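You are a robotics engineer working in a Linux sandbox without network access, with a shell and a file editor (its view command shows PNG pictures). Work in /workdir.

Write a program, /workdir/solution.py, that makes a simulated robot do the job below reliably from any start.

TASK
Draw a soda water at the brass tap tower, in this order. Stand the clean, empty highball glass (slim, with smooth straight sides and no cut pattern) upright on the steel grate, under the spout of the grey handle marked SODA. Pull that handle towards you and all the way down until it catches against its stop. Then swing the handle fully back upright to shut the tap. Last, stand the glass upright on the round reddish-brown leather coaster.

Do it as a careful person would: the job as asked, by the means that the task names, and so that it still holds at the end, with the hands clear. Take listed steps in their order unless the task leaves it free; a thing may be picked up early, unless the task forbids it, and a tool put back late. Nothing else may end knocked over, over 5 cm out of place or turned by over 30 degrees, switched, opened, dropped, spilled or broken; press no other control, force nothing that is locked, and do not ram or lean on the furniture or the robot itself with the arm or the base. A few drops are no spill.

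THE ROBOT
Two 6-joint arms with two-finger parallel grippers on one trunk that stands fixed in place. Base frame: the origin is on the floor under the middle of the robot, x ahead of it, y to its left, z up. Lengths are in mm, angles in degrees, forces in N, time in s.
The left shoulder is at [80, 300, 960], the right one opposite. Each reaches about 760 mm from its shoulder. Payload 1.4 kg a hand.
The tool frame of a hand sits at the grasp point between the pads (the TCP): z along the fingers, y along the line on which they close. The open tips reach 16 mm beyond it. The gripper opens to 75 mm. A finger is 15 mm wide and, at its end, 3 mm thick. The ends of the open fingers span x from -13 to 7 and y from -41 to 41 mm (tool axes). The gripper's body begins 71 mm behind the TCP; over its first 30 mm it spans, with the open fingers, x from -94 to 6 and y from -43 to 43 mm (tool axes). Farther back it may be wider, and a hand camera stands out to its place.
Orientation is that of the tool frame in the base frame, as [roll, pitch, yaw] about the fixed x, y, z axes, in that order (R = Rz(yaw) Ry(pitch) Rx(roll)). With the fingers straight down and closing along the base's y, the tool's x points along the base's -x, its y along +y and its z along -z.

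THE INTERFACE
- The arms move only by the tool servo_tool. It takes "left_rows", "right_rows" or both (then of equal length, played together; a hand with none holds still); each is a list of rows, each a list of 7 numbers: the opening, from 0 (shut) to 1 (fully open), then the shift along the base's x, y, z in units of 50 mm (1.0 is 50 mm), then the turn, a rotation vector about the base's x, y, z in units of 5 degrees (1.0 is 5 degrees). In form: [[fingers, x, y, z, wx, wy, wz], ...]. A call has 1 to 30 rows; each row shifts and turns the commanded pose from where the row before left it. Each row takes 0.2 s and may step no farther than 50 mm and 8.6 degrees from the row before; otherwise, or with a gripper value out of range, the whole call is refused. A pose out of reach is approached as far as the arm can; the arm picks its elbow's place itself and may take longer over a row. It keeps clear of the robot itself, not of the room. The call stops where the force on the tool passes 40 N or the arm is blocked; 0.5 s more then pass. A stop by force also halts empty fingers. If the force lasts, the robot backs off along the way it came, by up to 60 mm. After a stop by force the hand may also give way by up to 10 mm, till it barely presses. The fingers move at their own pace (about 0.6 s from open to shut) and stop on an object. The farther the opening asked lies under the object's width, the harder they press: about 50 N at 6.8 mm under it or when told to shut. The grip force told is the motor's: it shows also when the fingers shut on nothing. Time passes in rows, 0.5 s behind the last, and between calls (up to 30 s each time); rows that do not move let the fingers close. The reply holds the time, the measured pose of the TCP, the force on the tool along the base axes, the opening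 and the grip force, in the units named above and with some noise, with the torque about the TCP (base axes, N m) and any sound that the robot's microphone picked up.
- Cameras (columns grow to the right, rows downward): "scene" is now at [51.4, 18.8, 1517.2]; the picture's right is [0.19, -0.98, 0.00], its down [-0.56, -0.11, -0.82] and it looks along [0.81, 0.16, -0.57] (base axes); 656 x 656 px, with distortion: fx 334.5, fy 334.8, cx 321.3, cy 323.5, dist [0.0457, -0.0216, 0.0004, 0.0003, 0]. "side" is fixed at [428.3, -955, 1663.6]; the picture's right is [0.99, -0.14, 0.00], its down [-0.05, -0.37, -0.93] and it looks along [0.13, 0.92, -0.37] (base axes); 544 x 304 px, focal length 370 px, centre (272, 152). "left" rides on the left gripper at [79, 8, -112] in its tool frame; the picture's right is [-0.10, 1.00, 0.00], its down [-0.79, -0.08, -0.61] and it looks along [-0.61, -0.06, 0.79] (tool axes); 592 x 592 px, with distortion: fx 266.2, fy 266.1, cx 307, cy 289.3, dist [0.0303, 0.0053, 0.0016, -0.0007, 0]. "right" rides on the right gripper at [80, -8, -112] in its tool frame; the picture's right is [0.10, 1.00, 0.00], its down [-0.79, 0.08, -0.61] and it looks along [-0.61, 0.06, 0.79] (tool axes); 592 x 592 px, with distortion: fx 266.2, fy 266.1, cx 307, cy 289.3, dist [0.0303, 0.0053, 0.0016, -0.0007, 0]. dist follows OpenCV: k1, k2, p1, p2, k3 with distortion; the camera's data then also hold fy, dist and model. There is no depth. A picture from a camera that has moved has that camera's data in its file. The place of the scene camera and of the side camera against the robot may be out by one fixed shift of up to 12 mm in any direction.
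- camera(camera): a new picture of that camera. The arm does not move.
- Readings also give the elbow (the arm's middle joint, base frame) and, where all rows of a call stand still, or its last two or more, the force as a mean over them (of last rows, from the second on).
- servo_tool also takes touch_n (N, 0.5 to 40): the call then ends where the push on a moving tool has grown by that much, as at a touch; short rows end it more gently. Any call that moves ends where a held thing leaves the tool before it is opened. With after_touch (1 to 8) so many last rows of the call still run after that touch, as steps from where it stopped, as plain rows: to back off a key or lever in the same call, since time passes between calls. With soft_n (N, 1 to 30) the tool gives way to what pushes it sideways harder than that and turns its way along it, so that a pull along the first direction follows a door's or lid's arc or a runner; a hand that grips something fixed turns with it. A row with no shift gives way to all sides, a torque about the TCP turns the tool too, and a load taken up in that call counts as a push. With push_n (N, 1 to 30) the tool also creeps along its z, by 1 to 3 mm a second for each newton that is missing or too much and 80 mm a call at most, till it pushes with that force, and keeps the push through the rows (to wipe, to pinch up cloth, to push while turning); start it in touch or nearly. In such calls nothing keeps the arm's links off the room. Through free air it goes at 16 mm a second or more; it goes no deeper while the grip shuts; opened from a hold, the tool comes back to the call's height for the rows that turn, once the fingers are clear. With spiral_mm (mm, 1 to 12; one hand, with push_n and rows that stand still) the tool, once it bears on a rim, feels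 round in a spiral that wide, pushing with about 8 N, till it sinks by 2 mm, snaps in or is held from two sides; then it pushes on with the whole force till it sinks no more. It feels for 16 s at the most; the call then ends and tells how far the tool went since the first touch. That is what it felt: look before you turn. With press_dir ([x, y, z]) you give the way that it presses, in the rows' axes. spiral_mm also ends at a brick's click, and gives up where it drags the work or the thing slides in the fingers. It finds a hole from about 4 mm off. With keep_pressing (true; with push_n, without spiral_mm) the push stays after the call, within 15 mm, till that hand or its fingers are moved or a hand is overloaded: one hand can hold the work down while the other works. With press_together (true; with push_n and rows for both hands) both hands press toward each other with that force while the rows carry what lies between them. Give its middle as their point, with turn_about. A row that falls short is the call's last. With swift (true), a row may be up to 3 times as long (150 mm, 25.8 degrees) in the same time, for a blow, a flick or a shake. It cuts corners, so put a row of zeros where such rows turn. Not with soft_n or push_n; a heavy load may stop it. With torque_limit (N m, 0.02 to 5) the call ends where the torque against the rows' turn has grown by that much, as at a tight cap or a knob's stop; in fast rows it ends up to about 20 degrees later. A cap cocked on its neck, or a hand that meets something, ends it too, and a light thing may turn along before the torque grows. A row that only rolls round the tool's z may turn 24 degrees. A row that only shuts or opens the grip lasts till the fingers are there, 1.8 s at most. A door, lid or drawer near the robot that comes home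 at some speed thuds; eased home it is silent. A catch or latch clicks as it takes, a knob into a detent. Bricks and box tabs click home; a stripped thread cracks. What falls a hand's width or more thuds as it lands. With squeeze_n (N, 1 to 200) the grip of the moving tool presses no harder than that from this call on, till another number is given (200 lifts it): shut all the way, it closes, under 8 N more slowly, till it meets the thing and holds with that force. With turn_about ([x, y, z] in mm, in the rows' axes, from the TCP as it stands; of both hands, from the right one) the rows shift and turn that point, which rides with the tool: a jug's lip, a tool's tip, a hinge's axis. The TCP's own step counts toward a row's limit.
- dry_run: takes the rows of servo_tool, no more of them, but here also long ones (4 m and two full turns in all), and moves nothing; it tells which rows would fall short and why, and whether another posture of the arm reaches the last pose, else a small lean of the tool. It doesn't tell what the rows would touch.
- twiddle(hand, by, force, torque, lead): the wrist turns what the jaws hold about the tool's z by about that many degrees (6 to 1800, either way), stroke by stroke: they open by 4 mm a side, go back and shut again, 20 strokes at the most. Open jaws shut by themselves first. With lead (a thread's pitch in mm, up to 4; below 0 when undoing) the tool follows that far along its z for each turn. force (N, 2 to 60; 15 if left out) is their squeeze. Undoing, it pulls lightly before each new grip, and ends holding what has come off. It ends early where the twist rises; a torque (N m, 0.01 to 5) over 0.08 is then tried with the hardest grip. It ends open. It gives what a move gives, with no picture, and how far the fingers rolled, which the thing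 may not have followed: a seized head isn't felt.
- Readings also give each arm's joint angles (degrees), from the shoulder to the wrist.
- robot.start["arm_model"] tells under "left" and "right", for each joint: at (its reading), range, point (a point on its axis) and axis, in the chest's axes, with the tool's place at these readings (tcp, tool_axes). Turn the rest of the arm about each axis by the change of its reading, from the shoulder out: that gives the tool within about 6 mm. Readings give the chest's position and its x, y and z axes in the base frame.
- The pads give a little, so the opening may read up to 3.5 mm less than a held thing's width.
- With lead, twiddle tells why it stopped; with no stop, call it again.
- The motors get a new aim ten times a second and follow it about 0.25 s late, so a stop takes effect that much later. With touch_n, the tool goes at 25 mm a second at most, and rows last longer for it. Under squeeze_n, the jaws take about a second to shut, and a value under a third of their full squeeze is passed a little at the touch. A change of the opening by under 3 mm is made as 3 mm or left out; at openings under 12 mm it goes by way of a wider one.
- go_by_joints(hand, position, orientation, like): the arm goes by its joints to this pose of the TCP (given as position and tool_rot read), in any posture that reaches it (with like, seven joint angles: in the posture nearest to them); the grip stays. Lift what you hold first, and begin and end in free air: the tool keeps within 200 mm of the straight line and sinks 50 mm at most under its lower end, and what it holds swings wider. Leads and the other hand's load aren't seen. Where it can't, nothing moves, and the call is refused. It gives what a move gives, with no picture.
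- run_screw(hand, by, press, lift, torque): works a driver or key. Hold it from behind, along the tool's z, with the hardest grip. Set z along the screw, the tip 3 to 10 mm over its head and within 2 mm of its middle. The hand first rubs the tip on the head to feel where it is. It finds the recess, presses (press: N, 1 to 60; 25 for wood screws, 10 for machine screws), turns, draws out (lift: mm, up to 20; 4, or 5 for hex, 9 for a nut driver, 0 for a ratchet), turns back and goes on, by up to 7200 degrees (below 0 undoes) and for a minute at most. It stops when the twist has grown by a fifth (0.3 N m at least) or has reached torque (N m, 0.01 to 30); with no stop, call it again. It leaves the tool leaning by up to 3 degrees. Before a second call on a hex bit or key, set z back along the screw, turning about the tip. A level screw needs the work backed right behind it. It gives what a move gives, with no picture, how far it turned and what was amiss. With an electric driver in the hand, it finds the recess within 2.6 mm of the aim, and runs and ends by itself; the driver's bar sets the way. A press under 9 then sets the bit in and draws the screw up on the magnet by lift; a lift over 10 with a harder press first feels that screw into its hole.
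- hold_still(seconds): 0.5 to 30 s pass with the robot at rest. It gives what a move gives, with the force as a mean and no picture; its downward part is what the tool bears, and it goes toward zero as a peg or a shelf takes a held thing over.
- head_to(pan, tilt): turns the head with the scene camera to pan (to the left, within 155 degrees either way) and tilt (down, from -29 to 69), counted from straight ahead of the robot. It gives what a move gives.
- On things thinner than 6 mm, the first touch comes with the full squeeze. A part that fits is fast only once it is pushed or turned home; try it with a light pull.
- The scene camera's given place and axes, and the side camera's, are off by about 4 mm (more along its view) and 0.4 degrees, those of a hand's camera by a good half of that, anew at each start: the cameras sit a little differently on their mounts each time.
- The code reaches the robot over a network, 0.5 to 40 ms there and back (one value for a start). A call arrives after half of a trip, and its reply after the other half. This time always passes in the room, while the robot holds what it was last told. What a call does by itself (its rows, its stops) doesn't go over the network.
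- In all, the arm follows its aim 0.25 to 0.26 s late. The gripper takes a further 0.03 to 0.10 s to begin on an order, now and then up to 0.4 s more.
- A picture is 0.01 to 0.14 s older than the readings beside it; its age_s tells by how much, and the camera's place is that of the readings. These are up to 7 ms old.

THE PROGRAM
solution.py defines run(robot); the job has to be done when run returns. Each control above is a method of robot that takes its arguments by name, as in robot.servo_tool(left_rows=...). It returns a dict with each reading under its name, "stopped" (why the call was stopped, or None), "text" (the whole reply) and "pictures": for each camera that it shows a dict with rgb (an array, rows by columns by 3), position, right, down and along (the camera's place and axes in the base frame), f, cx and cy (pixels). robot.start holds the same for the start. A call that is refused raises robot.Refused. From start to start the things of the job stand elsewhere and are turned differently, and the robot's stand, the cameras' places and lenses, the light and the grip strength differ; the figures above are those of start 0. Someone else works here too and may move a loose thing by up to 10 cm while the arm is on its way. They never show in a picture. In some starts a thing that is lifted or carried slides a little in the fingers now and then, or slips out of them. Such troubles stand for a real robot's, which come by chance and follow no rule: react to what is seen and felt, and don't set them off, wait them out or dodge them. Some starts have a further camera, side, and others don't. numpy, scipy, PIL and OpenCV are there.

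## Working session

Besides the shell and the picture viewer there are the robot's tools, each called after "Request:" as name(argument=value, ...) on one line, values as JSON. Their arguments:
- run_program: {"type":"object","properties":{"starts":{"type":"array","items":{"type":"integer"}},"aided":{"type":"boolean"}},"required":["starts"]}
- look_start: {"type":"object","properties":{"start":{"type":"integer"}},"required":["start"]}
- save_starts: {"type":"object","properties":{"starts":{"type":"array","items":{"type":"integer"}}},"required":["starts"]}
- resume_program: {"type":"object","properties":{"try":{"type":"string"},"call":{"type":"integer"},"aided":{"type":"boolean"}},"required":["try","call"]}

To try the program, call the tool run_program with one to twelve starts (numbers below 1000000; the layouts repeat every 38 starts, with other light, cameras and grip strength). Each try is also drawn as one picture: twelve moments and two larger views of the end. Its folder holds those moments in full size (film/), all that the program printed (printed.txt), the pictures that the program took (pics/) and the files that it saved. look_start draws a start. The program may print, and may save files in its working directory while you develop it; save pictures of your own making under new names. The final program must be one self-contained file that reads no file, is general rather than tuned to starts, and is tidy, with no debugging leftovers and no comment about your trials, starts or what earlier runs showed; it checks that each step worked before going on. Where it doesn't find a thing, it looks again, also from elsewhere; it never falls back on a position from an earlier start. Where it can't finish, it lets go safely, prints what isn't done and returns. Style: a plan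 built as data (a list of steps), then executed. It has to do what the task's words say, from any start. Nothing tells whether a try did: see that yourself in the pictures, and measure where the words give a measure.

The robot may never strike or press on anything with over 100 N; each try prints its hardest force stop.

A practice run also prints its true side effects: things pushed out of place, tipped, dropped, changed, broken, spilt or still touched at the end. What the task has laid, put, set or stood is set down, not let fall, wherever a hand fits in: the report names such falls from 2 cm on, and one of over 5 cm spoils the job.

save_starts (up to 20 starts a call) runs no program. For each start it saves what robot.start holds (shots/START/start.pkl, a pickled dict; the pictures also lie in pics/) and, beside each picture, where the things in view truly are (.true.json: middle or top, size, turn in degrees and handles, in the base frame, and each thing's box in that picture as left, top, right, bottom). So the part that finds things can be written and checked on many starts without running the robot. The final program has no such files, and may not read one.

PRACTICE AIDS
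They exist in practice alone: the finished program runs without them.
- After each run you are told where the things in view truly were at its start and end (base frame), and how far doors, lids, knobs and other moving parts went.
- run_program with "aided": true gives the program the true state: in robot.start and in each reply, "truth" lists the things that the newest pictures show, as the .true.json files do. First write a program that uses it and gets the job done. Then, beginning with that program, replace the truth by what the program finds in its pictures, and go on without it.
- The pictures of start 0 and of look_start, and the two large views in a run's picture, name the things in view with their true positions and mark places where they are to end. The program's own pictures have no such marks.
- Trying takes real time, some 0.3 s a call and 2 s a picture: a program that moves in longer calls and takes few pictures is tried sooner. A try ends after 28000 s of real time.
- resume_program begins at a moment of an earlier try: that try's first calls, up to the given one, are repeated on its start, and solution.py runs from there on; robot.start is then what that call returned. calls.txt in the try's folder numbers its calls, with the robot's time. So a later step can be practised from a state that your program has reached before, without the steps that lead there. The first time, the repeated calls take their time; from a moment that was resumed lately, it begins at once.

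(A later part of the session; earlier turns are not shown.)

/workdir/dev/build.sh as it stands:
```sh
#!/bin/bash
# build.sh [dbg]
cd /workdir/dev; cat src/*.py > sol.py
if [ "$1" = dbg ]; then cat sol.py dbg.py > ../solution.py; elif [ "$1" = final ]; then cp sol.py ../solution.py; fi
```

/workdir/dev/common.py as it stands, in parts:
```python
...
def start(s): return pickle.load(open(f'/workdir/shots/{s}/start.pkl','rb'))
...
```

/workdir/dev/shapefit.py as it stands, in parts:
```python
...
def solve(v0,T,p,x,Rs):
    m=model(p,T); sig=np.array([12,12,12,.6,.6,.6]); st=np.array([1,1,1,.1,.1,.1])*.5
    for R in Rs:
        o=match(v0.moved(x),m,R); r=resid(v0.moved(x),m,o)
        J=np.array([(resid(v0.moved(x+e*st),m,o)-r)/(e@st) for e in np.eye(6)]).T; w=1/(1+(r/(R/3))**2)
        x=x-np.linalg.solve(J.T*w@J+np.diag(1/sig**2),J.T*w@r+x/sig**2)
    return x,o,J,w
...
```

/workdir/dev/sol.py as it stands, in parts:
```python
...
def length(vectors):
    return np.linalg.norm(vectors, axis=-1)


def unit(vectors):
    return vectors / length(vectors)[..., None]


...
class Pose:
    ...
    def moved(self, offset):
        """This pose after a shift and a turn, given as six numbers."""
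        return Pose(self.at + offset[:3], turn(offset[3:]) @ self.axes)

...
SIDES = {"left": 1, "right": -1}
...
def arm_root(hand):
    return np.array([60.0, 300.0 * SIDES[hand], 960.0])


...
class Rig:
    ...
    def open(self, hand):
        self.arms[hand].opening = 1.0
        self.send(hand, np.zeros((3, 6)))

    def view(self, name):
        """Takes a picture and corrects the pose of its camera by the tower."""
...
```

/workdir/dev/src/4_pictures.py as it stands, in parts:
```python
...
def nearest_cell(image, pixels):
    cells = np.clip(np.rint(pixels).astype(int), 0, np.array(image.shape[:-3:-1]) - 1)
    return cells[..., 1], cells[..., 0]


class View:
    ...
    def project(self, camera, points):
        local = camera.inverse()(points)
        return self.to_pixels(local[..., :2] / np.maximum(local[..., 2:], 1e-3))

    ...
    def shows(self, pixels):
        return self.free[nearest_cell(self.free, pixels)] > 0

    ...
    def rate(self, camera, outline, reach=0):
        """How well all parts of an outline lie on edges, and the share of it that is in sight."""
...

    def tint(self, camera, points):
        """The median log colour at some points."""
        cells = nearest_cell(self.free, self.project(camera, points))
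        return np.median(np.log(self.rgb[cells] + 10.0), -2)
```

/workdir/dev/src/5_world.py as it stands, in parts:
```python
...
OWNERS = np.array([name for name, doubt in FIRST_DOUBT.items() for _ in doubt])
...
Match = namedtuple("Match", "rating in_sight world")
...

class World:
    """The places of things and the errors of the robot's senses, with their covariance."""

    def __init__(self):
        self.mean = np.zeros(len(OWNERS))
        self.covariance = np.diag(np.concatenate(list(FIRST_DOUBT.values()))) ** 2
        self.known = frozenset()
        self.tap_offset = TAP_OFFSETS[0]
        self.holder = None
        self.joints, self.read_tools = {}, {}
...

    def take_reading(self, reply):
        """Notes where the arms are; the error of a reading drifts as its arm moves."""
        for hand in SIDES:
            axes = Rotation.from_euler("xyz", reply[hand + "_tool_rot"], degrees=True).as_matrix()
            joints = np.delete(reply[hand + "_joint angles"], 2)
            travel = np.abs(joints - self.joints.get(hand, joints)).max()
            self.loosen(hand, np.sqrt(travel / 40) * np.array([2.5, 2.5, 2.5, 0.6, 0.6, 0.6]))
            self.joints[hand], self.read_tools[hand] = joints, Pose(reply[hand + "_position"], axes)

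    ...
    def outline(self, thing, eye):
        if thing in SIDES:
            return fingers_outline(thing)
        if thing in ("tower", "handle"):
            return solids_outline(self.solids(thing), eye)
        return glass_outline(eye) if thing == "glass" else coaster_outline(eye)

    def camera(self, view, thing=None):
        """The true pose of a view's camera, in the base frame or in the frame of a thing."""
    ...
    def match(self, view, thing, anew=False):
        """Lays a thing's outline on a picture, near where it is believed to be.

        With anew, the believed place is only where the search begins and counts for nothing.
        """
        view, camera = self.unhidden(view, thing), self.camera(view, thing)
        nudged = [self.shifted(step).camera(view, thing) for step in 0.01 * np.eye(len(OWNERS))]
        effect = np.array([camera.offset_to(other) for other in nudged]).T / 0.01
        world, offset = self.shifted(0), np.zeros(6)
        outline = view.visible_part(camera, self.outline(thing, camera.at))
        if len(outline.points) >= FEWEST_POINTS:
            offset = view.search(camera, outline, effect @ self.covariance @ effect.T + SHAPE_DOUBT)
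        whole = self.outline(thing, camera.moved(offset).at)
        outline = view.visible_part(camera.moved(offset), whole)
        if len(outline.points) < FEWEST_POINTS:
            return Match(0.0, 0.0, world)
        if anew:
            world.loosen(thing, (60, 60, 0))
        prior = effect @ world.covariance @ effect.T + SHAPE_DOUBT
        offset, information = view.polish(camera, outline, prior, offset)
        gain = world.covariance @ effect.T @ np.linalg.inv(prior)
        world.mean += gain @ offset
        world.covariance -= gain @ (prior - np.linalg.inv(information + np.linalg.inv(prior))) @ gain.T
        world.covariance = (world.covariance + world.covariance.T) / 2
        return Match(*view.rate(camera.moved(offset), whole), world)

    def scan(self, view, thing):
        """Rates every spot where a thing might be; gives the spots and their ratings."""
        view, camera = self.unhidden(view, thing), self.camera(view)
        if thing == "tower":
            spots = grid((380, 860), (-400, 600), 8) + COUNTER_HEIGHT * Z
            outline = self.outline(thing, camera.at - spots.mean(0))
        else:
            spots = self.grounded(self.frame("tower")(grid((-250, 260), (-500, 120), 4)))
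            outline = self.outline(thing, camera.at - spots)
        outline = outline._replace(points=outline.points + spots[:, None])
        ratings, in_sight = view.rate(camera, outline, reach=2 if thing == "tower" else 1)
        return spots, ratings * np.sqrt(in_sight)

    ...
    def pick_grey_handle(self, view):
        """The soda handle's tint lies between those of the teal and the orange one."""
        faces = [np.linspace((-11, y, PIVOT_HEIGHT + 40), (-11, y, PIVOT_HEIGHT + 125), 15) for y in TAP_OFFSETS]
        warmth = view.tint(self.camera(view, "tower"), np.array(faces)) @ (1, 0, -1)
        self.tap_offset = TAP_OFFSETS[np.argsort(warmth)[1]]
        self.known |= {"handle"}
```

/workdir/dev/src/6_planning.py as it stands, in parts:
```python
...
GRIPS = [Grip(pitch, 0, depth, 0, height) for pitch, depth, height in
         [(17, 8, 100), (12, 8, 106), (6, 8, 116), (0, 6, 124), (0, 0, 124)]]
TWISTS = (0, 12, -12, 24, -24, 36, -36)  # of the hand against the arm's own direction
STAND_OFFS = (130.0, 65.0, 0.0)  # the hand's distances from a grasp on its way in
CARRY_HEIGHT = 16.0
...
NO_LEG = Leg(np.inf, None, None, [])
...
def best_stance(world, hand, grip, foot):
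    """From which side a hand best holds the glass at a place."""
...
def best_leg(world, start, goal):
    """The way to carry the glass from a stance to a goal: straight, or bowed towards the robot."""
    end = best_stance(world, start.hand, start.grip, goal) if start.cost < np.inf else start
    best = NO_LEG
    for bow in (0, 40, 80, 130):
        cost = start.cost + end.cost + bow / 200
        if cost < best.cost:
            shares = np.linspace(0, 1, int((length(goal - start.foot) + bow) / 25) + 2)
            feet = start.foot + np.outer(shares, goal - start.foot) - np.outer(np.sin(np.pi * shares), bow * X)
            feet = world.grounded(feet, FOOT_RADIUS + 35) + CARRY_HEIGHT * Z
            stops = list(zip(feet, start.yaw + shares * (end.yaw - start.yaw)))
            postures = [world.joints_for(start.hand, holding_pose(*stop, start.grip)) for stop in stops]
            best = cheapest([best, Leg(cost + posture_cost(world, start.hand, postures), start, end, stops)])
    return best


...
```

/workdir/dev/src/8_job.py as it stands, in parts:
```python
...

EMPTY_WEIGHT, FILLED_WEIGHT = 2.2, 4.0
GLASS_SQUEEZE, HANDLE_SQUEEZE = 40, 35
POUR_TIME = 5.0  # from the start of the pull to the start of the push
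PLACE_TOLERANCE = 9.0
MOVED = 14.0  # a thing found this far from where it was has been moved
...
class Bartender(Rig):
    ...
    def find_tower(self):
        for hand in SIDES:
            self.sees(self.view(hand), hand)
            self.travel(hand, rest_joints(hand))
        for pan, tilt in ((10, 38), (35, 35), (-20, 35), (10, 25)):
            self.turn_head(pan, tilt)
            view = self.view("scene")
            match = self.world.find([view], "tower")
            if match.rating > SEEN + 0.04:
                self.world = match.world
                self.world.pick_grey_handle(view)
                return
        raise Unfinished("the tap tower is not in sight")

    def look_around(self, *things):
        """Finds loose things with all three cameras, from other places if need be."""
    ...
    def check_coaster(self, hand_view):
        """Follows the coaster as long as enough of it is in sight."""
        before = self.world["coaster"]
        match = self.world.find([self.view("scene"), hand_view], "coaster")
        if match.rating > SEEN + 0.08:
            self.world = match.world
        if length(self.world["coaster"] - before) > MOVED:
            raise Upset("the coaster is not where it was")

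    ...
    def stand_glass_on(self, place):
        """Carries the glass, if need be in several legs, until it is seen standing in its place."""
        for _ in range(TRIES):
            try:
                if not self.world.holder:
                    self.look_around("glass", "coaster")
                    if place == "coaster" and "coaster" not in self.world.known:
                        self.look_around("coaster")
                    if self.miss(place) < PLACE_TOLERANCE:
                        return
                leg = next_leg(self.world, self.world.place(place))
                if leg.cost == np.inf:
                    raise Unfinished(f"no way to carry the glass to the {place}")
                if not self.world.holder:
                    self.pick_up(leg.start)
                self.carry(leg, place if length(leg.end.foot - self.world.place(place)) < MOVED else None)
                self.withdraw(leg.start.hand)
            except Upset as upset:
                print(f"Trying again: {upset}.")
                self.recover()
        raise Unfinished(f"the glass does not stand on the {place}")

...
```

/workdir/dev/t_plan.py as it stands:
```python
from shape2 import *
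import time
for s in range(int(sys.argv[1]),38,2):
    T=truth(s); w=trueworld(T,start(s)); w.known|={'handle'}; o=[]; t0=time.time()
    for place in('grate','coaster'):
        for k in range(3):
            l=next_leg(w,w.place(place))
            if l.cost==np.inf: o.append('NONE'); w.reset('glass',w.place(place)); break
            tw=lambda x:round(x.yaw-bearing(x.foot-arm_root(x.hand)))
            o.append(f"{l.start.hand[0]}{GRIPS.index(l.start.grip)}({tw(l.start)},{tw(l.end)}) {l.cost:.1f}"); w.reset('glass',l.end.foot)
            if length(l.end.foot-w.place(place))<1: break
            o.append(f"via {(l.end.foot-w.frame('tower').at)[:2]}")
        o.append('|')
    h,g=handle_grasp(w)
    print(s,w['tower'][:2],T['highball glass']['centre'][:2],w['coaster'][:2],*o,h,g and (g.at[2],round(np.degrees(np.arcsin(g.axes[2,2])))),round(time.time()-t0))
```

```bash
cd /workdir/dev && python3 - <<'E'
import re
def sub(f,a,b,n=1):
    p='src/'+f; s=open(p).read(); assert s.count(a)>=1,(f,a); open(p,'w').write(s.replace(a,b) if n==0 else s.replace(a,b,n))
sub('4_pictures.py','''    def tint(self, camera, points):
        """The median log colour at some points."""
        cells = nearest_cell(self.free, self.project(camera, points))
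        return np.median(np.log(self.rgb[cells] + 10.0), -2)
''','''    def tint(self, pixels):
        return np.log(self.rgb[nearest_cell(self.free, pixels)] + 10.0)

    def red_inside(self, camera, outline):
        """How surely a level outline is redder inside than outside (0 to 1)."""
        inward = 11 * np.cross(Z, outline.tangents)
        inner, outer = (self.project(camera, outline.points + step) for step in (inward, -inward))
        shown = self.shows(inner) & self.shows(outer)
        redder = (self.tint(inner) - self.tint(outer)) @ (1, -2, 1)
        return np.clip(np.average(redder, -1, shown + 1e-6) / 0.12, 0, 1)
''')
sub('5_world.py','''        warmth = view.tint(self.camera(view, "tower"), np.array(faces)) @ (1, 0, -1)
''','''        warmth = np.median(view.tint(view.project(self.camera(view, "tower"), np.array(faces))), 1) @ (1, 0, -1)
''')
sub('5_world.py','''class World:
''','''def rate(view, camera, thing, outline, reach=0):
    rating, in_sight = view.rate(camera, outline, reach)
    return rating * (view.red_inside(camera, outline) if thing == "coaster" else 1), in_sight


class World:
''')
sub('5_world.py','Match(*view.rate(camera.moved(offset), whole), world)','Match(*rate(view, camera.moved(offset), thing, whole), world)')
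sub('5_world.py','view.rate(camera, outline, reach=2 if','rate(view, camera, thing, outline, reach=2 if')
sub('5_world.py','''    def take_reading(''','''    def anchor(self, name):
        """Takes a part as exact, so that all else is reckoned against it."""
        part = OWNERS == name
        rows = self.covariance[part]
        self.covariance -= rows.T @ np.linalg.solve(rows[:, part], rows)

    def take_reading(''')
sub('8_job.py','''                self.world.pick_grey_handle(view)
''','''                self.world.pick_grey_handle(view)
                for hand in SIDES:
                    self.view(hand)
                self.world.anchor("tower")
''')
sub('8_job.py','2.2, 4.0','2.8, 4.6')
sub('8_job.py','SEEN + 0.08','SEEN + 0.05')
# goal tolerance
sub('6_planning.py','''    end = best_stance(world, start.hand, start.grip, goal) if start.cost < np.inf else start
    best = NO_LEG
''','''    if start.cost == np.inf:
        return NO_LEG
    for short in SHORTFALLS:
        foot = goal + short * unit((arm_root(start.hand) - goal) * (1, 1, 0))
        end = best_stance(world, start.hand, start.grip, foot)
        if end.cost < np.inf:
            break
    best = NO_LEG
''')
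sub('6_planning.py','cost = start.cost + end.cost + bow / 200','cost = start.cost + end.cost + short / 6 + bow / 200')
sub('6_planning.py','int((length(goal - start.foot) + bow)','int((length(foot - start.foot) + bow)')
sub('6_planning.py','np.outer(shares, goal - start.foot)','np.outer(shares, foot - start.foot)')
sub('6_planning.py','''STAND_OFFS =''','''SHORTFALLS = (0, 4, 8)  # by which the glass may stay short of a goal at the end of the reach
STAND_OFFS =''')
sub('6_planning.py','(0, 0, 124)]','(0, 0, 122), (0, -5, 120)]')
sub('8_job.py','PLACE_TOLERANCE = 9.0','PLACE_TOLERANCE = {"grate": 10.0, "coaster": 13.0}')
sub('8_job.py','< PLACE_TOLERANCE:','< PLACE_TOLERANCE[place]:')
E
./build.sh dbg; sed -i 's/w.place(place))<1/w.place(place))<9/' t_plan.py; for k in 0 1; do OMP_NUM_THREADS=1 python3 t_plan.py $k > o$k & done; wait; sort -n o0 o1 | sed 's/np.float64//g'
```

```text
0 [630. 270.] [694.0, 139.0] [708. -89.] l0(12,0) 2.0 | l0(0,0) 3.3 via [ -85. -160.] r0(0,-12) 1.6 | left ((115.0), 12) 4
1 [630. 170.] [523.0, -56.0] [ 696. -107.] l0(0,0) 1.5 | r1(0,0) 1.7 | left ((105.0), 12) 2
2 [630. 170.] [511.0, -19.0] [ 592. -142.] l0(0,0) 1.5 | r1(0,0) 1.7 | left ((105.0), 12) 1
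3 [630. 170.] [480.0, -50.0] [ 670. -205.] l0(0,0) 1.5 | r1(0,0) 1.7 | left ((105.0), 12) 1
4 [630. 170.] [718.0, 35.0] [ 668. -223.] l3(24,0) 3.0 | r1(0,-12) 1.8 | left ((105.0), 12) 1
5 [630. 170.] [674.0, 69.0] [ 684. -118.] r2(0,0) 2.1 | r1(0,0) 1.7 | left ((105.0), 12) 1
6 [580. 120.] [499.0, -155.0] [ 713. -149.] r0(0,0) 1.5 | r0(0,0) 1.5 | left ((115.0), 12) 1
7 [630. 120.] [655.0, -11.0] [ 671. -190.] r0(0,0) 1.5 | r0(0,0) 1.5 | left ((95.0), 12) 0
8 [580. 120.] [515.0, -34.0] [ 615. -152.] r0(0,0) 1.5 | r0(0,0) 1.5 | left ((115.0), 12) 1
9 [580. 120.] [486.0, -63.0] [645. -78.] r0(0,0) 1.5 | r0(0,0) 1.5 | left ((115.0), 12) 1
10 [580. 120.] [490.0, -104.0] [ 644. -263.] r0(0,0) 1.5 | r0(0,0) 1.5 | left ((115.0), 12) 0
11 [630. 170.] [496.0, -52.0] [618. -24.] l0(0,0) 1.5 | l0(0,0) 1.7 | left ((105.0), 12) 0
12 [580. 120.] [659.0, -62.0] [ 504. -176.] r0(0,0) 1.5 | r0(0,0) 1.5 | left ((115.0), 12) 0
13 [630. 170.] [633.0, 1.0] [737. -22.] l0(0,0) 1.7 | r3(-24,0) 2.5 | left ((105.0), 12) 1
14 [630. 170.] [510.0, -86.0] [770. -61.] l0(0,0) 1.5 | r5(-24,0) 4.1 | left ((105.0), 12) 5
15 [630. 170.] [522.0, -49.0] [ 638. -190.] l0(0,0) 1.5 | r1(0,0) 1.7 | left ((105.0), 12) 1
16 [630. 120.] [615.0, -98.0] [ 509. -195.] r0(0,0) 1.5 | r0(0,0) 1.5 | left ((95.0), 12) 0
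17 [580. 120.] [442.0, -51.0] [640. -18.] l0(0,0) 1.5 | r0(0,0) 1.5 | left ((115.0), 12) 1
18 [630. 270.] [478.0, 144.0] [593. -36.] l0(0,0) 1.5 | l0(0,0) 1.7 | left ((115.0), 12) 0
19 [580. 120.] [437.0, -41.0] [683. -77.] l0(0,0) 1.5 | r0(0,0) 1.5 | left ((115.0), 12) 0
20 [580. 120.] [436.0, -115.0] [ 712. -148.] l0(0,0) 1.5 | r0(0,0) 1.5 | left ((115.0), 12) 0
21 [580. 120.] [426.0, -123.0] [ 664. -133.] l0(0,0) 1.5 | r0(0,0) 1.5 | left ((115.0), 12) 1
22 [630. 270.] [516.0, 34.0] [646. -47.] l0(0,0) 1.5 | l0(0,0) 1.7 | left ((115.0), 12) 0
23 [580. 120.] [636.0, -21.0] [ 532. -215.] r0(0,0) 1.5 | r0(0,0) 1.5 | left ((115.0), 12) 1
24 [630. 170.] [456.0, 40.0] [ 666. -182.] l0(0,0) 1.5 | r1(0,0) 1.7 | left ((105.0), 12) 0
25 [580. 320.] [532.0, 193.0] [597. -14.] l0(0,0) 1.7 | l0(0,0) 1.7 | left ((115.0), 6) 0
26 [630. 120.] [470.0, -101.0] [715. -10.] l0(0,0) 1.5 | r2(0,0) 2.0 | left ((95.0), 12) 1
27 [580. 120.] [564.0, -103.0] [ 551. -237.] r0(0,0) 1.5 | r0(0,0) 1.5 | left ((115.0), 12) 0
28 [630. 170.] [463.0, -62.0] [729.  37.] l0(0,0) 1.5 | l4(0,24) 3.1 | left ((105.0), 12) 3
29 [630. 170.] [633.0, 30.0] [ 650. -165.] r1(0,0) 1.7 | r1(0,0) 1.7 | left ((105.0), 12) 0
30 [580. 120.] [611.0, -43.0] [ 638. -183.] r0(0,0) 1.5 | r0(0,0) 1.5 | left ((115.0), 12) 0
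31 [630. 120.] [672.0, -79.0] [ 541. -178.] r0(0,0) 1.5 | r0(0,0) 1.5 | left ((95.0), 12) 0
32 [580.  70.] [463.0, -123.0] [ 698. -111.] r0(0,0) 1.5 | r0(0,0) 1.7 | left ((105.0), 12) 0
33 [580. 120.] [485.0, -146.0] [ 675. -150.] r0(0,0) 1.5 | r0(0,0) 1.5 | left ((115.0), 12) 0
34 [630. 170.] [713.0, 76.0] [686. -55.] l3(36,0) 3.3 | r1(0,0) 1.7 | left ((105.0), 12) 1
35 [630. 270.] [643.0, 142.0] [540. -86.] l0(0,0) 1.8 | l0(0,0) 1.5 | left ((115.0), 12) 0
36 [580. 120.] [444.0, -9.0] [710. -78.] l0(0,0) 1.5 | r0(0,0) 1.6 | left ((115.0), 12) 0
37 [630. 170.] [493.0, -74.0] [736. -44.] l0(0,0) 1.5 | r3(-24,0) 2.4 | left ((105.0), 12) 1
```

Request:
run_program(starts=[38,4,13,52,28,72], aided=true)

```text
start 38: the program ran to its end; ended at 236 s after 179 calls; force stops 0; side effects: none; picture: runs/011_start38/film.png
truly, at the start (base frame, mm): highball glass middle [694.0, 139.0, 1023.0], turned -174.0 degrees; soda tap stand top [560.0, 270.0, 962.0], turned -90.0 degrees; soda tap middle [630.0, 270.0, 1324.0], turned to 0.0 degrees (shut 0.0, open 40.0); coaster middle [708.0, -89.0, 952.0], turned -118.0 degrees; glass washer power switch middle [395.0, -400.0, 854.0], turned to 36.0 degrees (shut 0.0, open 36.0); napkin bundle middle [568.0, -487.0, 1040.0], turned 70.0 degrees; whisky bottle middle [540.0, -654.0, 1077.0], turned 78.0 degrees; glass washer wash key middle [404.0, -730.0, 855.0], slid to -0.0 (shut 0.0, open 3.0); water glass middle [600.0, -499.0, 1003.0], turned 90.0 degrees; bottle cap middle [540.0, -654.0, 1197.0], turned 78.0 degrees; tab marker middle [445.0, -798.0, 970.0], turned 90.0 degrees; glass washer drain key middle [404.0, -810.0, 855.0], slid to -0.0 (shut 0.0, open 3.0); whisky bottle middle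 [547.0, -755.0, 1076.0], turned 80.0 degrees; tonic tap middle [630.0, 400.0, 1324.0], turned to 0.0 degrees (shut 0.0, open 40.0)
truly, at the end (base frame, mm): highball glass middle [701.0, -87.0, 1026.0], turned 131.0 degrees; soda tap stand top [560.0, 270.0, 962.0], turned -90.0 degrees; soda tap middle [630.0, 270.0, 1324.0], turned to 0.0 degrees (shut 0.0, open 40.0); coaster middle [708.0, -89.0, 952.0], turned -118.0 degrees; napkin bundle middle [568.0, -487.0, 1040.0], turned 70.0 degrees; glass washer power switch middle [395.0, -400.0, 854.0], turned to 36.0 degrees (shut 0.0, open 36.0); tonic tap middle [630.0, 400.0, 1324.0], turned to 0.0 degrees (shut 0.0, open 40.0); water glass middle [600.0, -499.0, 1003.0], turned 90.0 degrees; bottle cap middle [540.0, -654.0, 1197.0], turned 78.0 degrees; pale ale tap middle [630.0, 530.0, 1324.0], turned to 0.0 degrees (shut 0.0, open 40.0); used shot glass middle [684.0, -244.0, 980.0], turned 127.0 degrees; used rocks glass middle [696.0, -311.0, 994.0], turned 114.0 degrees; whisky bottle middle [540.0, -654.0, 1077.0], turned 78.0 degrees
truly, parts that move: soda tap turns from 0 (shut) to 40 (open) degrees: 0 at the start, 0 to 40 on the way, 0 at the end; glass washer power switch turns from 0 (shut) to 36 (open) degrees: 36 at the start, 36 to 36 on the way, 36 at the end; glass washer wash key slides from 0 (shut) to 3 (open) mm: -0 at the start, -0 to -0 on the way, -0 at the end; glass washer drain key slides from 0 (shut) to 3 (open) mm: -0 at the start, -0 to -0 on the way, -0 at the end; tonic tap turns from 0 (shut) to 40 (open) degrees: 0 at the start, 0 to 0 on the way, 0 at the end; pale ale tap turns from 0 (shut) to 40 (open) degrees: 0 at the start, 0 to 0 on the way, 0 at the end
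The soda water stands on the coaster.

start 4: the program ran to its end; ended at 229 s after 177 calls; force stops 0; side effects: none; picture: runs/011_start4/film.png
truly, at the start (base frame, mm): highball glass middle [718.0, 35.0, 1023.0], turned 62.0 degrees; soda tap stand top [560.0, 170.0, 962.0], turned -90.0 degrees; soda tap middle [630.0, 170.0, 1324.0], turned to 0.0 degrees (shut 0.0, open 40.0); coaster middle [668.0, -223.0, 952.0], turned 5.0 degrees; glass washer power switch middle [395.0, -500.0, 854.0], turned to 36.0 degrees (shut 0.0, open 36.0); napkin bundle middle [568.0, -587.0, 1040.0], turned 70.0 degrees; soda bottle middle [220.0, 620.0, 900.0], turned 90.0 degrees; water glass middle [600.0, -599.0, 1003.0], turned 90.0 degrees; rinser star middle [510.0, 630.0, 975.0], slid to -0.0 (shut 0.0, open 8.0); whisky bottle middle [540.0, -754.0, 1077.0], turned 78.0 degrees; tonic tap middle [630.0, 300.0, 1324.0], turned to 0.0 degrees (shut 0.0, open 40.0); glass washer wash key middle [404.0, -830.0, 855.0], slid to -0.0 (shut 0.0, open 3.0)
truly, at the end (base frame, mm): highball glass middle [658.0, -222.0, 1026.0], turned -6.0 degrees; soda tap stand top [560.0, 170.0, 962.0], turned -90.0 degrees; soda tap middle [630.0, 170.0, 1324.0], turned to -0.0 degrees (shut 0.0, open 40.0); coaster middle [668.0, -223.0, 952.0], turned 5.0 degrees; tonic tap middle [630.0, 300.0, 1324.0], turned to 0.0 degrees (shut 0.0, open 40.0); pale ale tap middle [630.0, 430.0, 1324.0], turned to 0.0 degrees (shut 0.0, open 40.0); glass washer power switch middle [395.0, -500.0, 854.0], turned to 36.0 degrees (shut 0.0, open 36.0); napkin bundle middle [568.0, -587.0, 1040.0], turned 70.0 degrees; used shot glass middle [684.0, -344.0,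 980.0], turned 127.0 degrees; rinser star middle [510.0, 630.0, 975.0], slid to -0.0 (shut 0.0, open 8.0); soda bottle middle [220.0, 620.0, 900.0], turned 90.0 degrees
truly, parts that move: soda tap turns from 0 (shut) to 40 (open) degrees: 0 at the start, 0 to 40 on the way, -0 at the end; glass washer power switch turns from 0 (shut) to 36 (open) degrees: 36 at the start, 36 to 36 on the way, 36 at the end; rinser star slides from 0 (shut) to 8 (open) mm: -0 at the start, -0 to -0 on the way, -0 at the end; tonic tap turns from 0 (shut) to 40 (open) degrees: 0 at the start, 0 to 0 on the way, 0 at the end; glass washer wash key slides from 0 (shut) to 3 (open) mm: -0 at the start, -0 to -0 on the way, -0 at the end; pale ale tap turns from 0 (shut) to 40 (open) degrees: 0 at the start, 0 to 0 on the way, 0 at the end
The soda water stands on the coaster.

start 13: the program ran to its end; ended at 351 s after 227 calls; force stops 0; side effects: none; picture: runs/011_start13/film.png
truly, at the start (base frame, mm): highball glass middle [633.0, 1.0, 1023.0], turned -7.0 degrees; soda tap stand top [560.0, 170.0, 962.0], turned -90.0 degrees; soda tap middle [630.0, 170.0, 1324.0], turned to 0.0 degrees (shut 0.0, open 40.0); coaster middle [737.0, -22.0, 952.0], turned 53.0 degrees; glass washer power switch middle [395.0, -500.0, 854.0], turned to 36.0 degrees (shut 0.0, open 36.0); napkin bundle middle [568.0, -587.0, 1040.0], turned 70.0 degrees; soda bottle middle [220.0, 620.0, 900.0], turned 90.0 degrees; water glass middle [600.0, -599.0, 1003.0], turned 90.0 degrees; rinser star middle [510.0, 630.0, 975.0], slid to -0.0 (shut 0.0, open 8.0); whisky bottle middle [540.0, -754.0, 1077.0], turned 78.0 degrees; tonic tap middle [630.0, 300.0, 1324.0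], turned to 0.0 degrees (shut 0.0, open 40.0); glass washer wash key middle [404.0, -830.0, 855.0], slid to -0.0 (shut 0.0, open 3.0)
truly, at the end (base frame, mm): highball glass middle [569.0, 169.0, 1035.0], turned 6.0 degrees; soda tap stand top [560.0, 170.0, 962.0], turned -90.0 degrees; soda tap middle [630.0, 170.0, 1324.0], turned to 0.0 degrees (shut 0.0, open 40.0); coaster middle [737.0, -22.0, 952.0], turned 53.0 degrees; tonic tap middle [630.0, 300.0, 1324.0], turned to 0.0 degrees (shut 0.0, open 40.0); pale ale tap middle [630.0, 430.0, 1324.0], turned to 0.0 degrees (shut 0.0, open 40.0); glass washer power switch middle [395.0, -500.0, 854.0], turned to 36.0 degrees (shut 0.0, open 36.0); napkin bundle middle [568.0, -587.0, 1040.0], turned 70.0 degrees; rinser star middle [510.0, 630.0, 975.0], slid to -0.0 (shut 0.0, open 8.0); used shot glass middle [684.0, -344.0, 980.0], turned 127.0 degrees; soda bottle middle [220.0, 620.0, 900.0], turned 90.0 degrees
truly, parts that move: soda tap turns from 0 (shut) to 40 (open) degrees: 0 at the start, 0 to 0.2 on the way, 0 at the end; glass washer power switch turns from 0 (shut) to 36 (open) degrees: 36 at the start, 36 to 36 on the way, 36 at the end; rinser star slides from 0 (shut) to 8 (open) mm: -0 at the start, -0 to -0 on the way, -0 at the end; tonic tap turns from 0 (shut) to 40 (open) degrees: 0 at the start, 0 to 0 on the way, 0 at the end; glass washer wash key slides from 0 (shut) to 3 (open) mm: -0 at the start, -0 to -0 on the way, -0 at the end; pale ale tap turns from 0 (shut) to 40 (open) degrees: 0 at the start, 0 to 0 on the way, 0 at the end
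Trying again: the glass is not under the spout.
Trying again: the glass is not under the spout.
Trying again: the glass is not under the spout.
Trying again: the glass is not under the spout.
Trying again: the glass is not under the spout.
Trying again: the glass is not under the spout.
Trying again: the glass is not under the spout.
Trying again: the glass is not under the spout.
Stopped: no hold on the soda handle. Not done: take hold of the soda handle; pull the handle down to its stop; swing the handle back upright; stand the glass on the coaster.

start 52: the program ran to its end; ended at 206 s after 118 calls; force stops 0; side effects: none; picture: runs/011_start52/film.png
truly, at the start (base frame, mm): highball glass middle [510.0, -86.0, 1023.0], turned 107.0 degrees; soda tap stand top [560.0, 170.0, 962.0], turned -90.0 degrees; soda tap middle [630.0, 170.0, 1324.0], turned to 0.0 degrees (shut 0.0, open 40.0); coaster middle [770.0, -61.0, 952.0], turned -127.0 degrees; glass washer power switch middle [395.0, -500.0, 854.0], turned to 36.0 degrees (shut 0.0, open 36.0); napkin bundle middle [568.0, -587.0, 1040.0], turned 70.0 degrees; soda bottle middle [220.0, 620.0, 900.0], turned 90.0 degrees; rinser star middle [510.0, 630.0, 975.0], slid to -0.0 (shut 0.0, open 8.0); water glass middle [600.0, -599.0, 1003.0], turned 90.0 degrees; whisky bottle middle [540.0, -754.0, 1077.0], turned 78.0 degrees; tonic tap middle [630.0, 300.0, 1324.0], turned to 0.0 degrees (shut 0.0, open 40.0); glass washer wash key middle [404.0, -830.0, 855.0], slid to -0.0 (shut 0.0, open 3.0); pale ale tap middle [630.0, 430.0, 1324.0], turned to 0.0 degrees (shut 0.0, open 40.0)
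truly, at the end (base frame, mm): highball glass middle [510.0, -86.0, 1023.0], turned 107.0 degrees; soda tap stand top [560.0, 170.0, 962.0], turned -90.0 degrees; soda tap middle [630.0, 170.0, 1324.0], turned to 0.0 degrees (shut 0.0, open 40.0); coaster middle [770.0, -61.0, 952.0], turned -127.0 degrees; tonic tap middle [630.0, 300.0, 1324.0], turned to 0.0 degrees (shut 0.0, open 40.0); pale ale tap middle [630.0, 430.0, 1324.0], turned to 0.0 degrees (shut 0.0, open 40.0); glass washer power switch middle [395.0, -500.0, 854.0], turned to 36.0 degrees (shut 0.0, open 36.0); napkin bundle middle [568.0, -587.0, 1040.0], turned 70.0 degrees; rinser star middle [510.0, 630.0, 975.0], slid to -0.0 (shut 0.0, open 8.0); used shot glass middle [684.0, -344.0, 980.0], turned 127.0 degrees; soda bottle middle [220.0, 620.0, 900.0], turned 90.0 degrees
truly, parts that move: soda tap turns from 0 (shut) to 40 (open) degrees: 0 at the start, 0 to 0 on the way, 0 at the end; glass washer power switch turns from 0 (shut) to 36 (open) degrees: 36 at the start, 36 to 36 on the way, 36 at the end; rinser star slides from 0 (shut) to 8 (open) mm: -0 at the start, -0 to -0 on the way, -0 at the end; tonic tap turns from 0 (shut) to 40 (open) degrees: 0 at the start, 0 to 0 on the way, 0 at the end; glass washer wash key slides from 0 (shut) to 3 (open) mm: -0 at the start, -0 to -0 on the way, -0 at the end; pale ale tap turns from 0 (shut) to 40 (open) degrees: 0 at the start, 0 to 0 on the way, 0 at the end
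Trying again: the glass is not where it was.
Trying again: the glass is not where it was.
Trying again: the glass is not where it was.
Trying again: the glass is not where it was.
Trying again: the glass is not where it was.
Trying again: the glass is not where it was.
Trying again: the glass is not where it was.
Trying again: the glass is not where it was.
Stopped: the glass does not stand on the grate. Not done: stand the glass on the grate under the soda spout; take hold of the soda handle; pull the handle down to its stop; swing the handle back upright; stand the glass on the coaster.

start 28: the program ran to its end; ended at 166 s after 124 calls; force stops 0; side effects: none; picture: runs/011_start28/film.png
truly, at the start (base frame, mm): highball glass middle [463.0, -62.0, 1023.0], turned -159.0 degrees; soda tap stand top [560.0, 170.0, 962.0], turned -90.0 degrees; soda tap middle [630.0, 170.0, 1324.0], turned to 0.0 degrees (shut 0.0, open 40.0); coaster middle [729.0, 37.0, 952.0], turned 27.0 degrees; glass washer power switch middle [395.0, -500.0, 854.0], turned to 36.0 degrees (shut 0.0, open 36.0); napkin bundle middle [568.0, -587.0, 1040.0], turned 70.0 degrees; soda bottle middle [220.0, 620.0, 900.0], turned 90.0 degrees; water glass middle [600.0, -599.0, 1003.0], turned 90.0 degrees; rinser star middle [510.0, 630.0, 975.0], slid to -0.0 (shut 0.0, open 8.0); whisky bottle middle [540.0, -754.0, 1077.0], turned 78.0 degrees; glass washer wash key middle [404.0, -830.0, 855.0], slid to -0.0 (shut 0.0, open 3.0); tonic tap middle [630.0, 300.0, 1324.0], turned to 0.0 degrees (shut 0.0, open 40.0)
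truly, at the end (base frame, mm): highball glass middle [716.0, 39.0, 1026.0], turned -116.0 degrees; soda tap stand top [560.0, 170.0, 962.0], turned -90.0 degrees; soda tap middle [630.0, 170.0, 1324.0], turned to 0.0 degrees (shut 0.0, open 40.0); coaster middle [729.0, 37.0, 952.0], turned 27.0 degrees; tonic tap middle [630.0, 300.0, 1324.0], turned to 0.0 degrees (shut 0.0, open 40.0); pale ale tap middle [630.0, 430.0, 1324.0], turned to 0.0 degrees (shut 0.0, open 40.0); glass washer power switch middle [395.0, -500.0, 854.0], turned to 36.0 degrees (shut 0.0, open 36.0); napkin bundle middle [568.0, -587.0, 1040.0], turned 70.0 degrees; used shot glass middle [684.0, -344.0, 980.0], turned 127.0 degrees; rinser star middle [510.0, 630.0, 975.0], slid to -0.0 (shut 0.0, open 8.0)
truly, parts that move: soda tap turns from 0 (shut) to 40 (open) degrees: 0 at the start, 0 to 40 on the way, 0 at the end; glass washer power switch turns from 0 (shut) to 36 (open) degrees: 36 at the start, 36 to 36 on the way, 36 at the end; rinser star slides from 0 (shut) to 8 (open) mm: -0 at the start, -0 to -0 on the way, -0 at the end; glass washer wash key slides from 0 (shut) to 3 (open) mm: -0 at the start, -0 to -0 on the way, -0 at the end; tonic tap turns from 0 (shut) to 40 (open) degrees: 0 at the start, 0 to 0 on the way, 0 at the end; pale ale tap turns from 0 (shut) to 40 (open) degrees: 0 at the start, 0 to 0 on the way, 0 at the end
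The soda water stands on the coaster.

start 72: the program ran to its end; ended at 277 s after 199 calls; force stops 0; side effects: none; picture: runs/011_start72/film.png
truly, at the start (base frame, mm): highball glass middle [713.0, 76.0, 1023.0], turned -106.0 degrees; soda tap stand top [560.0, 170.0, 962.0], turned -90.0 degrees; soda tap middle [630.0, 170.0, 1324.0], turned to 0.0 degrees (shut 0.0, open 40.0); coaster middle [686.0, -55.0, 952.0], turned -113.0 degrees; glass washer power switch middle [395.0, -500.0, 854.0], turned to 36.0 degrees (shut 0.0, open 36.0); napkin bundle middle [568.0, -587.0, 1040.0], turned 70.0 degrees; soda bottle middle [220.0, 620.0, 900.0], turned 90.0 degrees; water glass middle [600.0, -599.0, 1003.0], turned 90.0 degrees; rinser star middle [510.0, 630.0, 975.0], slid to -0.0 (shut 0.0, open 8.0); whisky bottle middle [540.0, -754.0, 1077.0], turned 78.0 degrees; tonic tap middle [630.0, 300.0, 1324.0], turned to 0.0 degrees (shut 0.0, open 40.0); glass washer wash key middle [404.0, -830.0, 855.0], slid to -0.0 (shut 0.0, open 3.0)
truly, at the end (base frame, mm): highball glass middle [687.0, -53.0, 1026.0], turned -148.0 degrees; soda tap stand top [560.0, 170.0, 962.0], turned -90.0 degrees; soda tap middle [630.0, 170.0, 1324.0], turned to 0.0 degrees (shut 0.0, open 40.0); coaster middle [686.0, -55.0, 952.0], turned -113.0 degrees; tonic tap middle [630.0, 300.0, 1324.0], turned to 0.0 degrees (shut 0.0, open 40.0); pale ale tap middle [630.0, 430.0, 1324.0], turned to 0.0 degrees (shut 0.0, open 40.0); glass washer power switch middle [395.0, -500.0, 854.0], turned to 36.0 degrees (shut 0.0, open 36.0); napkin bundle middle [568.0, -587.0, 1040.0], turned 70.0 degrees; used shot glass middle [684.0,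 -344.0, 980.0], turned 127.0 degrees; rinser star middle [510.0, 630.0, 975.0], slid to -0.0 (shut 0.0, open 8.0); soda bottle middle [220.0, 620.0, 900.0], turned 90.0 degrees
truly, parts that move: soda tap turns from 0 (shut) to 40 (open) degrees: 0 at the start, 0 to 40 on the way, 0 at the end; glass washer power switch turns from 0 (shut) to 36 (open) degrees: 36 at the start, 36 to 36 on the way, 36 at the end; rinser star slides from 0 (shut) to 8 (open) mm: -0 at the start, -0 to -0 on the way, -0 at the end; tonic tap turns from 0 (shut) to 40 (open) degrees: 0 at the start, 0 to 0 on the way, 0 at the end; glass washer wash key slides from 0 (shut) to 3 (open) mm: -0 at the start, -0 to -0 on the way, -0 at the end; pale ale tap turns from 0 (shut) to 40 (open) degrees: 0 at the start, 0 to 0 on the way, 0 at the end
Trying again: the glass is not under the spout.
Trying again: the glass is not under the spout.
Trying again: the glass is not under the spout.
The soda water stands on the coaster.
```

```bash
cd /workdir; grep -v "  try " runs/011_start52/log.txt | cut -c1-150 | sed -n 1,62p; echo ......; grep -v " [lr] n[0-9]" runs/011_start13/log.txt | cut -c1-150 | awk '/take_handle/{f=1} f||!/  try /' | sed -n 1,100p
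```

```text
#1 PIC left |G [510.0, -86.0] z950.0 t0 |C [770.0, -61.0] |tap 0.0 [630.0, 170.0]
     left 0.42 s1.0 [-1.3  2.1  2.3]
#2 3.8 l n14 at [ 309.  300. 1175.] err [-0.6  0.1 -0.4] 0.3 q3 99 F[ 0.  1. -0.] w74.9
#3 PIC right
     right 0.38 s1.0 [-1.4 -1.5  2.4]
#4 7.7 r n15 at [ 309. -300. 1174.] err [-1.3 -0.5 -0.7] 0.3 q3 99 F[ 0. -2.  3.] w74.9
#6 PIC scene
     FIND tower 0.31 [630.4 167.6   0.1]
#7 PIC left
     tower 0.38 s0.7 [629.5 169.4   0.2] e [ 8.4 -2.4  7.6  1.8  6.7 -2.4]
#8 PIC right
     tower 0.27 s0.8 [629.7 170.7   0.2] e [ 1.6 -3.2 -1.   0.7 -3.  -2.1]
== stand_glass_on grate
#9 PIC scene
     tower 0.36 s0.9 [629.7 170.7   0.2] e [-0.2  2.7  2.2  0.1  0.1  0.1]
#10 PIC left
     tower 0.41 s0.7 [629.7 170.7   0.2] e [10.3 -3.8  7.8  1.5  6.5 -2.5]
#11 PIC right
     tower 0.27 s0.8 [629.7 170.7   0.2] e [ 1.8 -3.3 -0.9  0.7 -3.  -2.1]
     FIND glass 0.25 [510.8 -86.8 949.8]
     FIND coaster 0.43 [765.  -61.4 950. ]
== pick left (17, 0, 8, 0, 100) [510.1 -86.8 949.8] -41 1.5
#12 20.5 l n23 at [ 417.   -8. 1073.] err [-0.5 -0.7  3.1] 0.4 q3 122 F[2. 1. 2.] w74.9
#13 21.3 l n1 at [ 418.   -7. 1066.] err [ 0.2  0.6 -4. ] 0.3 q3 123 F[-3.  1. -2.] w74.9
#14 PIC left
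     tower 0.48 s0.0 [629.7 170.7   0.2] e [10.8 -3.   7.7  1.3  6.5 -2.7]
     glass 0.14 s1.0 [506.  -93.2 949.9]
>>> Trying again: the glass is not where it was.
== recover
#15 23.1 l relax at [ 418.1   -6.2 1066.2] F[ 0. -0. -0.] w74.9
#16 24.2 l open at [ 418.1   -6.2 1066.2] F[-0.  0.  0.] w74.9
#17 27.4 l n13 at [ 320.   78. 1088.] err [ 0.3 -0.7  1.3] 0.3 q3 137 F[ 0. -3.  2.] w74.9
#18 32.2 l n21 at [ 309.  298. 1157.] err [-1.1  0.9 -4.6] 1.2 q3 99 F[ 0. -3. -3.] w74.9
#19 33.5 r relax at [ 306.8 -304.  1175.7] F[-0. -1.  1.] w74.9
#20 34.7 r open at [ 306.9 -304.  1175.7] F[-0. -1.  0.] w74.9
#21 35.4 r n1 at [ 309. -304. 1176.] err [0.5 0.3 0. ] 0.2 q3 99 F[-0. -0.  1.] w74.9
#22 PIC scene
     tower 0.37 s0.9 [629.7 170.7   0.2] e [0.2 3.  3.3 0.  0.2 0.1]
#23 PIC left
     tower 0.41 s0.7 [629.7 170.7   0.2] e [10.8 -5.7  8.1  1.5  6.3 -2.5]
#24 PIC right
     tower 0.27 s0.8 [629.7 170.7   0.2] e [ 0.1 -3.1 -3.2  0.7 -2.8 -2.2]
     FIND glass 0.26 [510.4 -87.8 949.7]
     FIND coaster 0.43 [765.3 -61.3 950. ]
== pick left (17, 0, 8, 0, 100) [510.2 -87.8 949.7] -41 1.5
#25 44.0 l n22 at [ 418.   -8. 1075.] err [0.2 0.3 5.1] 1.3 q3 122 F[-0.  0.  2.] w74.9
#26 44.8 l n1 at [ 419.   -8. 1069.] err [ 0.7 -0.  -0.6] 0.3 q3 122 F[-2.  2. -1.] w74.9
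#27 PIC left
     tower 0.47 s0.0 [629.7 170.7   0.2] e [12.3 -4.1  8.3  1.1  6.2 -2.9]
     glass 0.15 s1.0 [506.6 -94.4 949.8]
>>> Trying again: the glass is not where it was.
== recover
#28 46.6 l relax at [ 418.8   -6.8 1068.5] F[-0. -0. -1.] w74.9
#29 47.7 l open at [ 418.8   -6.8 1068.4] F[-1.  1.  0.] w74.9
#30 50.9 l n13 at [ 320.   76. 1089.] err [ 0.6 -1.1  1. ] 0.4 q3 137 F[ 0. -2.  2.] w74.9
#31 55.7 l n21 at [ 310.  297. 1157.] err [ 0.1  1.1 -3. ] 1.2 q3 98 F[-1. -1. -1.] w74.9
#32 57.0 r relax at [ 308.4 -304.2 1177.7] F[0. 0. 0.] w74.9
#33 58.2 r open at [ 308.4 -304.2 1177.7] F[ 0.  1. -0.] w74.9
#34 58.9 r n1 at [ 309. -304. 1177.] err [ 0.5  0.1 -0.6] 0.1 q3 99 F[-1. -1. -2.] w74.9
#35 PIC scene
     tower 0.37 s0.9 [629.7 170.7   0.2] e [0.4 3.1 3.9 0.  0.2 0. ]
#36 PIC left
......
#1 PIC left |G [633.0, 1.0] z950.0 t0 |C [737.0, -22.0] |tap 0.0 [630.0, 170.0]
     left 0.42 s1.0 [ 2.6  2.9 -2.8]
#3 PIC right
     right 0.39 s1.0 [-0.5  3.4  1.1]
#6 PIC scene
     FIND tower 0.29 [629.7 173.3   0.4]
#7 PIC left
     tower 0.42 s0.8 [631.7 173.7   0.4] e [ 4.3 -2.3 -1.6 -0.6  2.8  0.5]
#8 PIC right
     tower 0.27 s0.8 [632.7 172.4   0.4] e [-3.3  4.9 -3.3  0.4 -2.8 -1.5]
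== stand_glass_on grate
#9 PIC scene
     tower 0.34 s0.9 [632.7 172.4   0.4] e [ 2.7 -1.1  4.1  0.2 -0.1 -0.1]
#10 PIC left
     tower 0.42 s0.8 [632.7 172.4   0.4] e [ 3.6 -3.9 -0.6 -0.7  2.9  0.4]
#11 PIC right
     tower 0.27 s0.8 [632.7 172.4   0.4] e [-3.7  6.2 -4.3  0.5 -2.8 -1.5]
     FIND glass 0.26 [633.2   4.  950.2]
     FIND coaster 0.41 [734.  -19.6 950. ]
== pick left (17, 0, 8, 0, 100) [633.1   4.1 950.2] -27 1.5
#14 PIC left
     tower 0.50 s0.1 [632.7 172.4   0.4] e [ 6.9 -4.   2.   0.3  3.5  0.9]
     glass 0.27 s1.0 [628.2  -3.7 950.4]
#18 PIC left
     tower 0.38 s0.1 [632.7 172.4   0.4] e [ 9.5 -2.9  5.  -0.3  3.5  1.2]
     glass 0.30 s1.0 [629.6  -2.8 950.4]
#21 PIC left
     tower 0.57 s0.0 [632.7 172.4   0.4] e [11.1 -0.6  5.7 -0.5  3.   0.6]
     glass 0.27 s0.7 [632.8  -0.3 950.3]
#23 30.7 l close at [ 639.5   -4.9 1050.7] F[-5.  4. -0.] w63.3
== carry grate [562.7 171.9 962. ] -14 1.7
#25 PIC left |G [633.0, 1.0] z968.0 t1
     tower 0.55 s0.0 [632.7 172.4   0.4] e [12.3  1.1  7.6 -0.7  2.8  0.9]
     glass 0.30 s0.7 mid [632.9   0.4] z 968.0 t 1.0 grip [ 17.8  -0.4   9.3  -0.6 101.6]
#30 PIC left |G [564.0, 79.0] z969.0 t2
     tower 0.49 s0.1 [632.7 172.4   0.4] e [12.8  2.5  6.8 -0.9  3.   1.8]
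     glass 0.31 s0.7 mid [561.7  81.7] z 969.2 t 3.6 grip [ 15.8  -0.2  10.1  -0.5 101.7]
#33 PIC left |G [559.0, 151.0] z979.0 t1
     tower 0.44 s0.2 [632.7 172.4   0.4] e [11.6  1.   4.8 -1.1  3.2  1.4]
     glass 0.30 s0.7 mid [557.  152.8] z 978.7 t 1.1 grip [ 17.3  -0.3   9.4  -0.5 102.1]
#38 PIC left |G [565.0, 169.0] z981.0 t1
     tower 0.44 s0.2 [632.7 172.4   0.4] e [10.8  0.6  4.5 -1.1  3.1  1.4]
     glass 0.29 s0.7 mid [562.2 170.8] z 981.7 t 1.4 grip [ 15.4  -0.2   9.3  -0.6 100.6]
#40 PIC left |G [566.0, 171.0] z967.0 t2
     tower 0.45 s0.3 [632.7 172.4   0.4] e [11.3  0.5  4.6 -1.   3.1  1.5]
     glass 0.27 s0.7 mid [562.6 173. ] z 969.8 t 0.9 grip [14.9 -0.1  9.3 -0.7 99.3]
== set_down left
#43 50.3 l relax at [ 571.6  168.5 1063.2] F[-4.  1. -2.] w63.3 glass [563.3 171.3 963.8]
#44 51.7 l open at [ 571.6  167.8 1063.6] F[-1.  0.  1.] w75.1
#47 PIC scene |G [569.0, 169.0] z962.0 t0
     tower 0.35 s0.9 [632.7 172.4   0.4] e [ 2.3 -0.7  4.3  0.2 -0.  -0.1]
#48 PIC left
     tower 0.42 s0.7 [632.7 172.4   0.4] e [ 4.2 -3.1 -0.2 -0.6  2.7  0.4]
#49 PIC right
     tower 0.29 s0.6 [632.7 172.4   0.4] e [-4.5  5.3 -5.3  0.6 -2.6 -1.6]
     FIND glass 0.21 [569.4 170.  962.2]
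     FIND coaster 0.42 [733.5 -19.3 950. ]
== take_handle
#51 PIC left
     tower 0.52 s0.1 [632.7 172.4   0.4] e [ 6.6 -1.2  0.2 -0.3  3.3  1.1]
     handle 0.46 s0.8 [0.7]
#56 PIC left
     tower 0.53 s0.1 [632.7 172.4   0.4] e [12.3  0.2  1.3 -0.3  2.8  2. ]
     handle 0.50 s1.0 [0.6]
#60 77.9 l close at [ 637.5  172.1 1353.2] F[ 3. -1.  4.] w31.8
#61 PIC scene
     tower 0.35 s0.5 [632.7 172.4   0.4] e [ 2.5 -0.9  4.2  0.2 -0.1 -0.1]
#62 PIC right
     tower 0.29 s0.5 [632.7 172.4   0.4] e [-4.2  6.5 -5.1  0.7 -2.7 -1.6]
       try glass 0.18 s2.0 [568.6 170.4 962.2] .16 .23
       try glass 0.18 s2.0 [568.9 170.5 962. ] .16 .23
       try glass 0.11 s2.0 [499.4 153.  962. ] .14 .11
       try glass 0.11 s2.0 [634.5 184.3 962. ] .14 .10
       try glass 0.11 s2.0 [639.1 207.6 950. ] .13 .12
     FIND glass 0.18 [568.6 170.4 962.2]
>>> Trying again: the glass is not under the spout.
== recover
#63 81.1 l relax at [ 638.   173.8 1352.8] F[-1.  0. -0.] w31.8
#64 82.7 l open at [ 638.   173.3 1352.5] F[-1.  1. -1.] w75.1
#67 92.7 r relax at [ 306.2 -294.5 1180.6] F[0. 0. 1.] w75.1
#68 93.8 r open at [ 306.2 -294.5 1180.6] F[-1.  0.  0.] w75.1
== stand_glass_on grate
#70 PIC scene
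     tower 0.34 s0.9 [632.7 172.4   0.4] e [ 2.7 -1.   4.3  0.2 -0.1 -0.1]
#71 PIC left
     tower 0.42 s0.7 [632.7 172.4   0.4] e [ 4.8 -2.1 -0.1 -0.4  2.7  0.6]
#72 PIC right
     tower 0.29 s0.6 [632.7 172.4   0.4] e [-4.5  7.1 -5.5  0.6 -2.7 -1.7]
       try glass 0.21 s3.0 [570.3 169.8 962.3] .16 .29 .24
       try glass 0.12 s3.0 [826.8 281.  950. ] .20 .07 .11
       try glass 0.21 s3.0 [570.4 169.8 962.1] .16 .29 .24
       try glass 0.10 s3.0 [796.5 271.2 950. ] .16 .03 .13
       try glass 0.10 s3.0 [499.5 153.1 962. ] .13 .10 .09
     FIND glass 0.21 [570.3 169.8 962.3]
       try coaster 0.42 s3.0 [734.3 -19.6 950. ] .46 .44 .45
       try coaster 0.41 s3.0 [729.4 -19.6 954. ] .46 .43 .43
       try coaster 0.04 s2.7 [843.2 273.1 950. ] .14 .00 .03
       try coaster 0.02 s3.0 [874.5 277.1 950. ] .05 .00 .00
       try coaster 0.06 s2.3 [785.2 251.1 950. ] .22 .01 .05
     FIND coaster 0.42 [734.3 -19.6 950. ]
```

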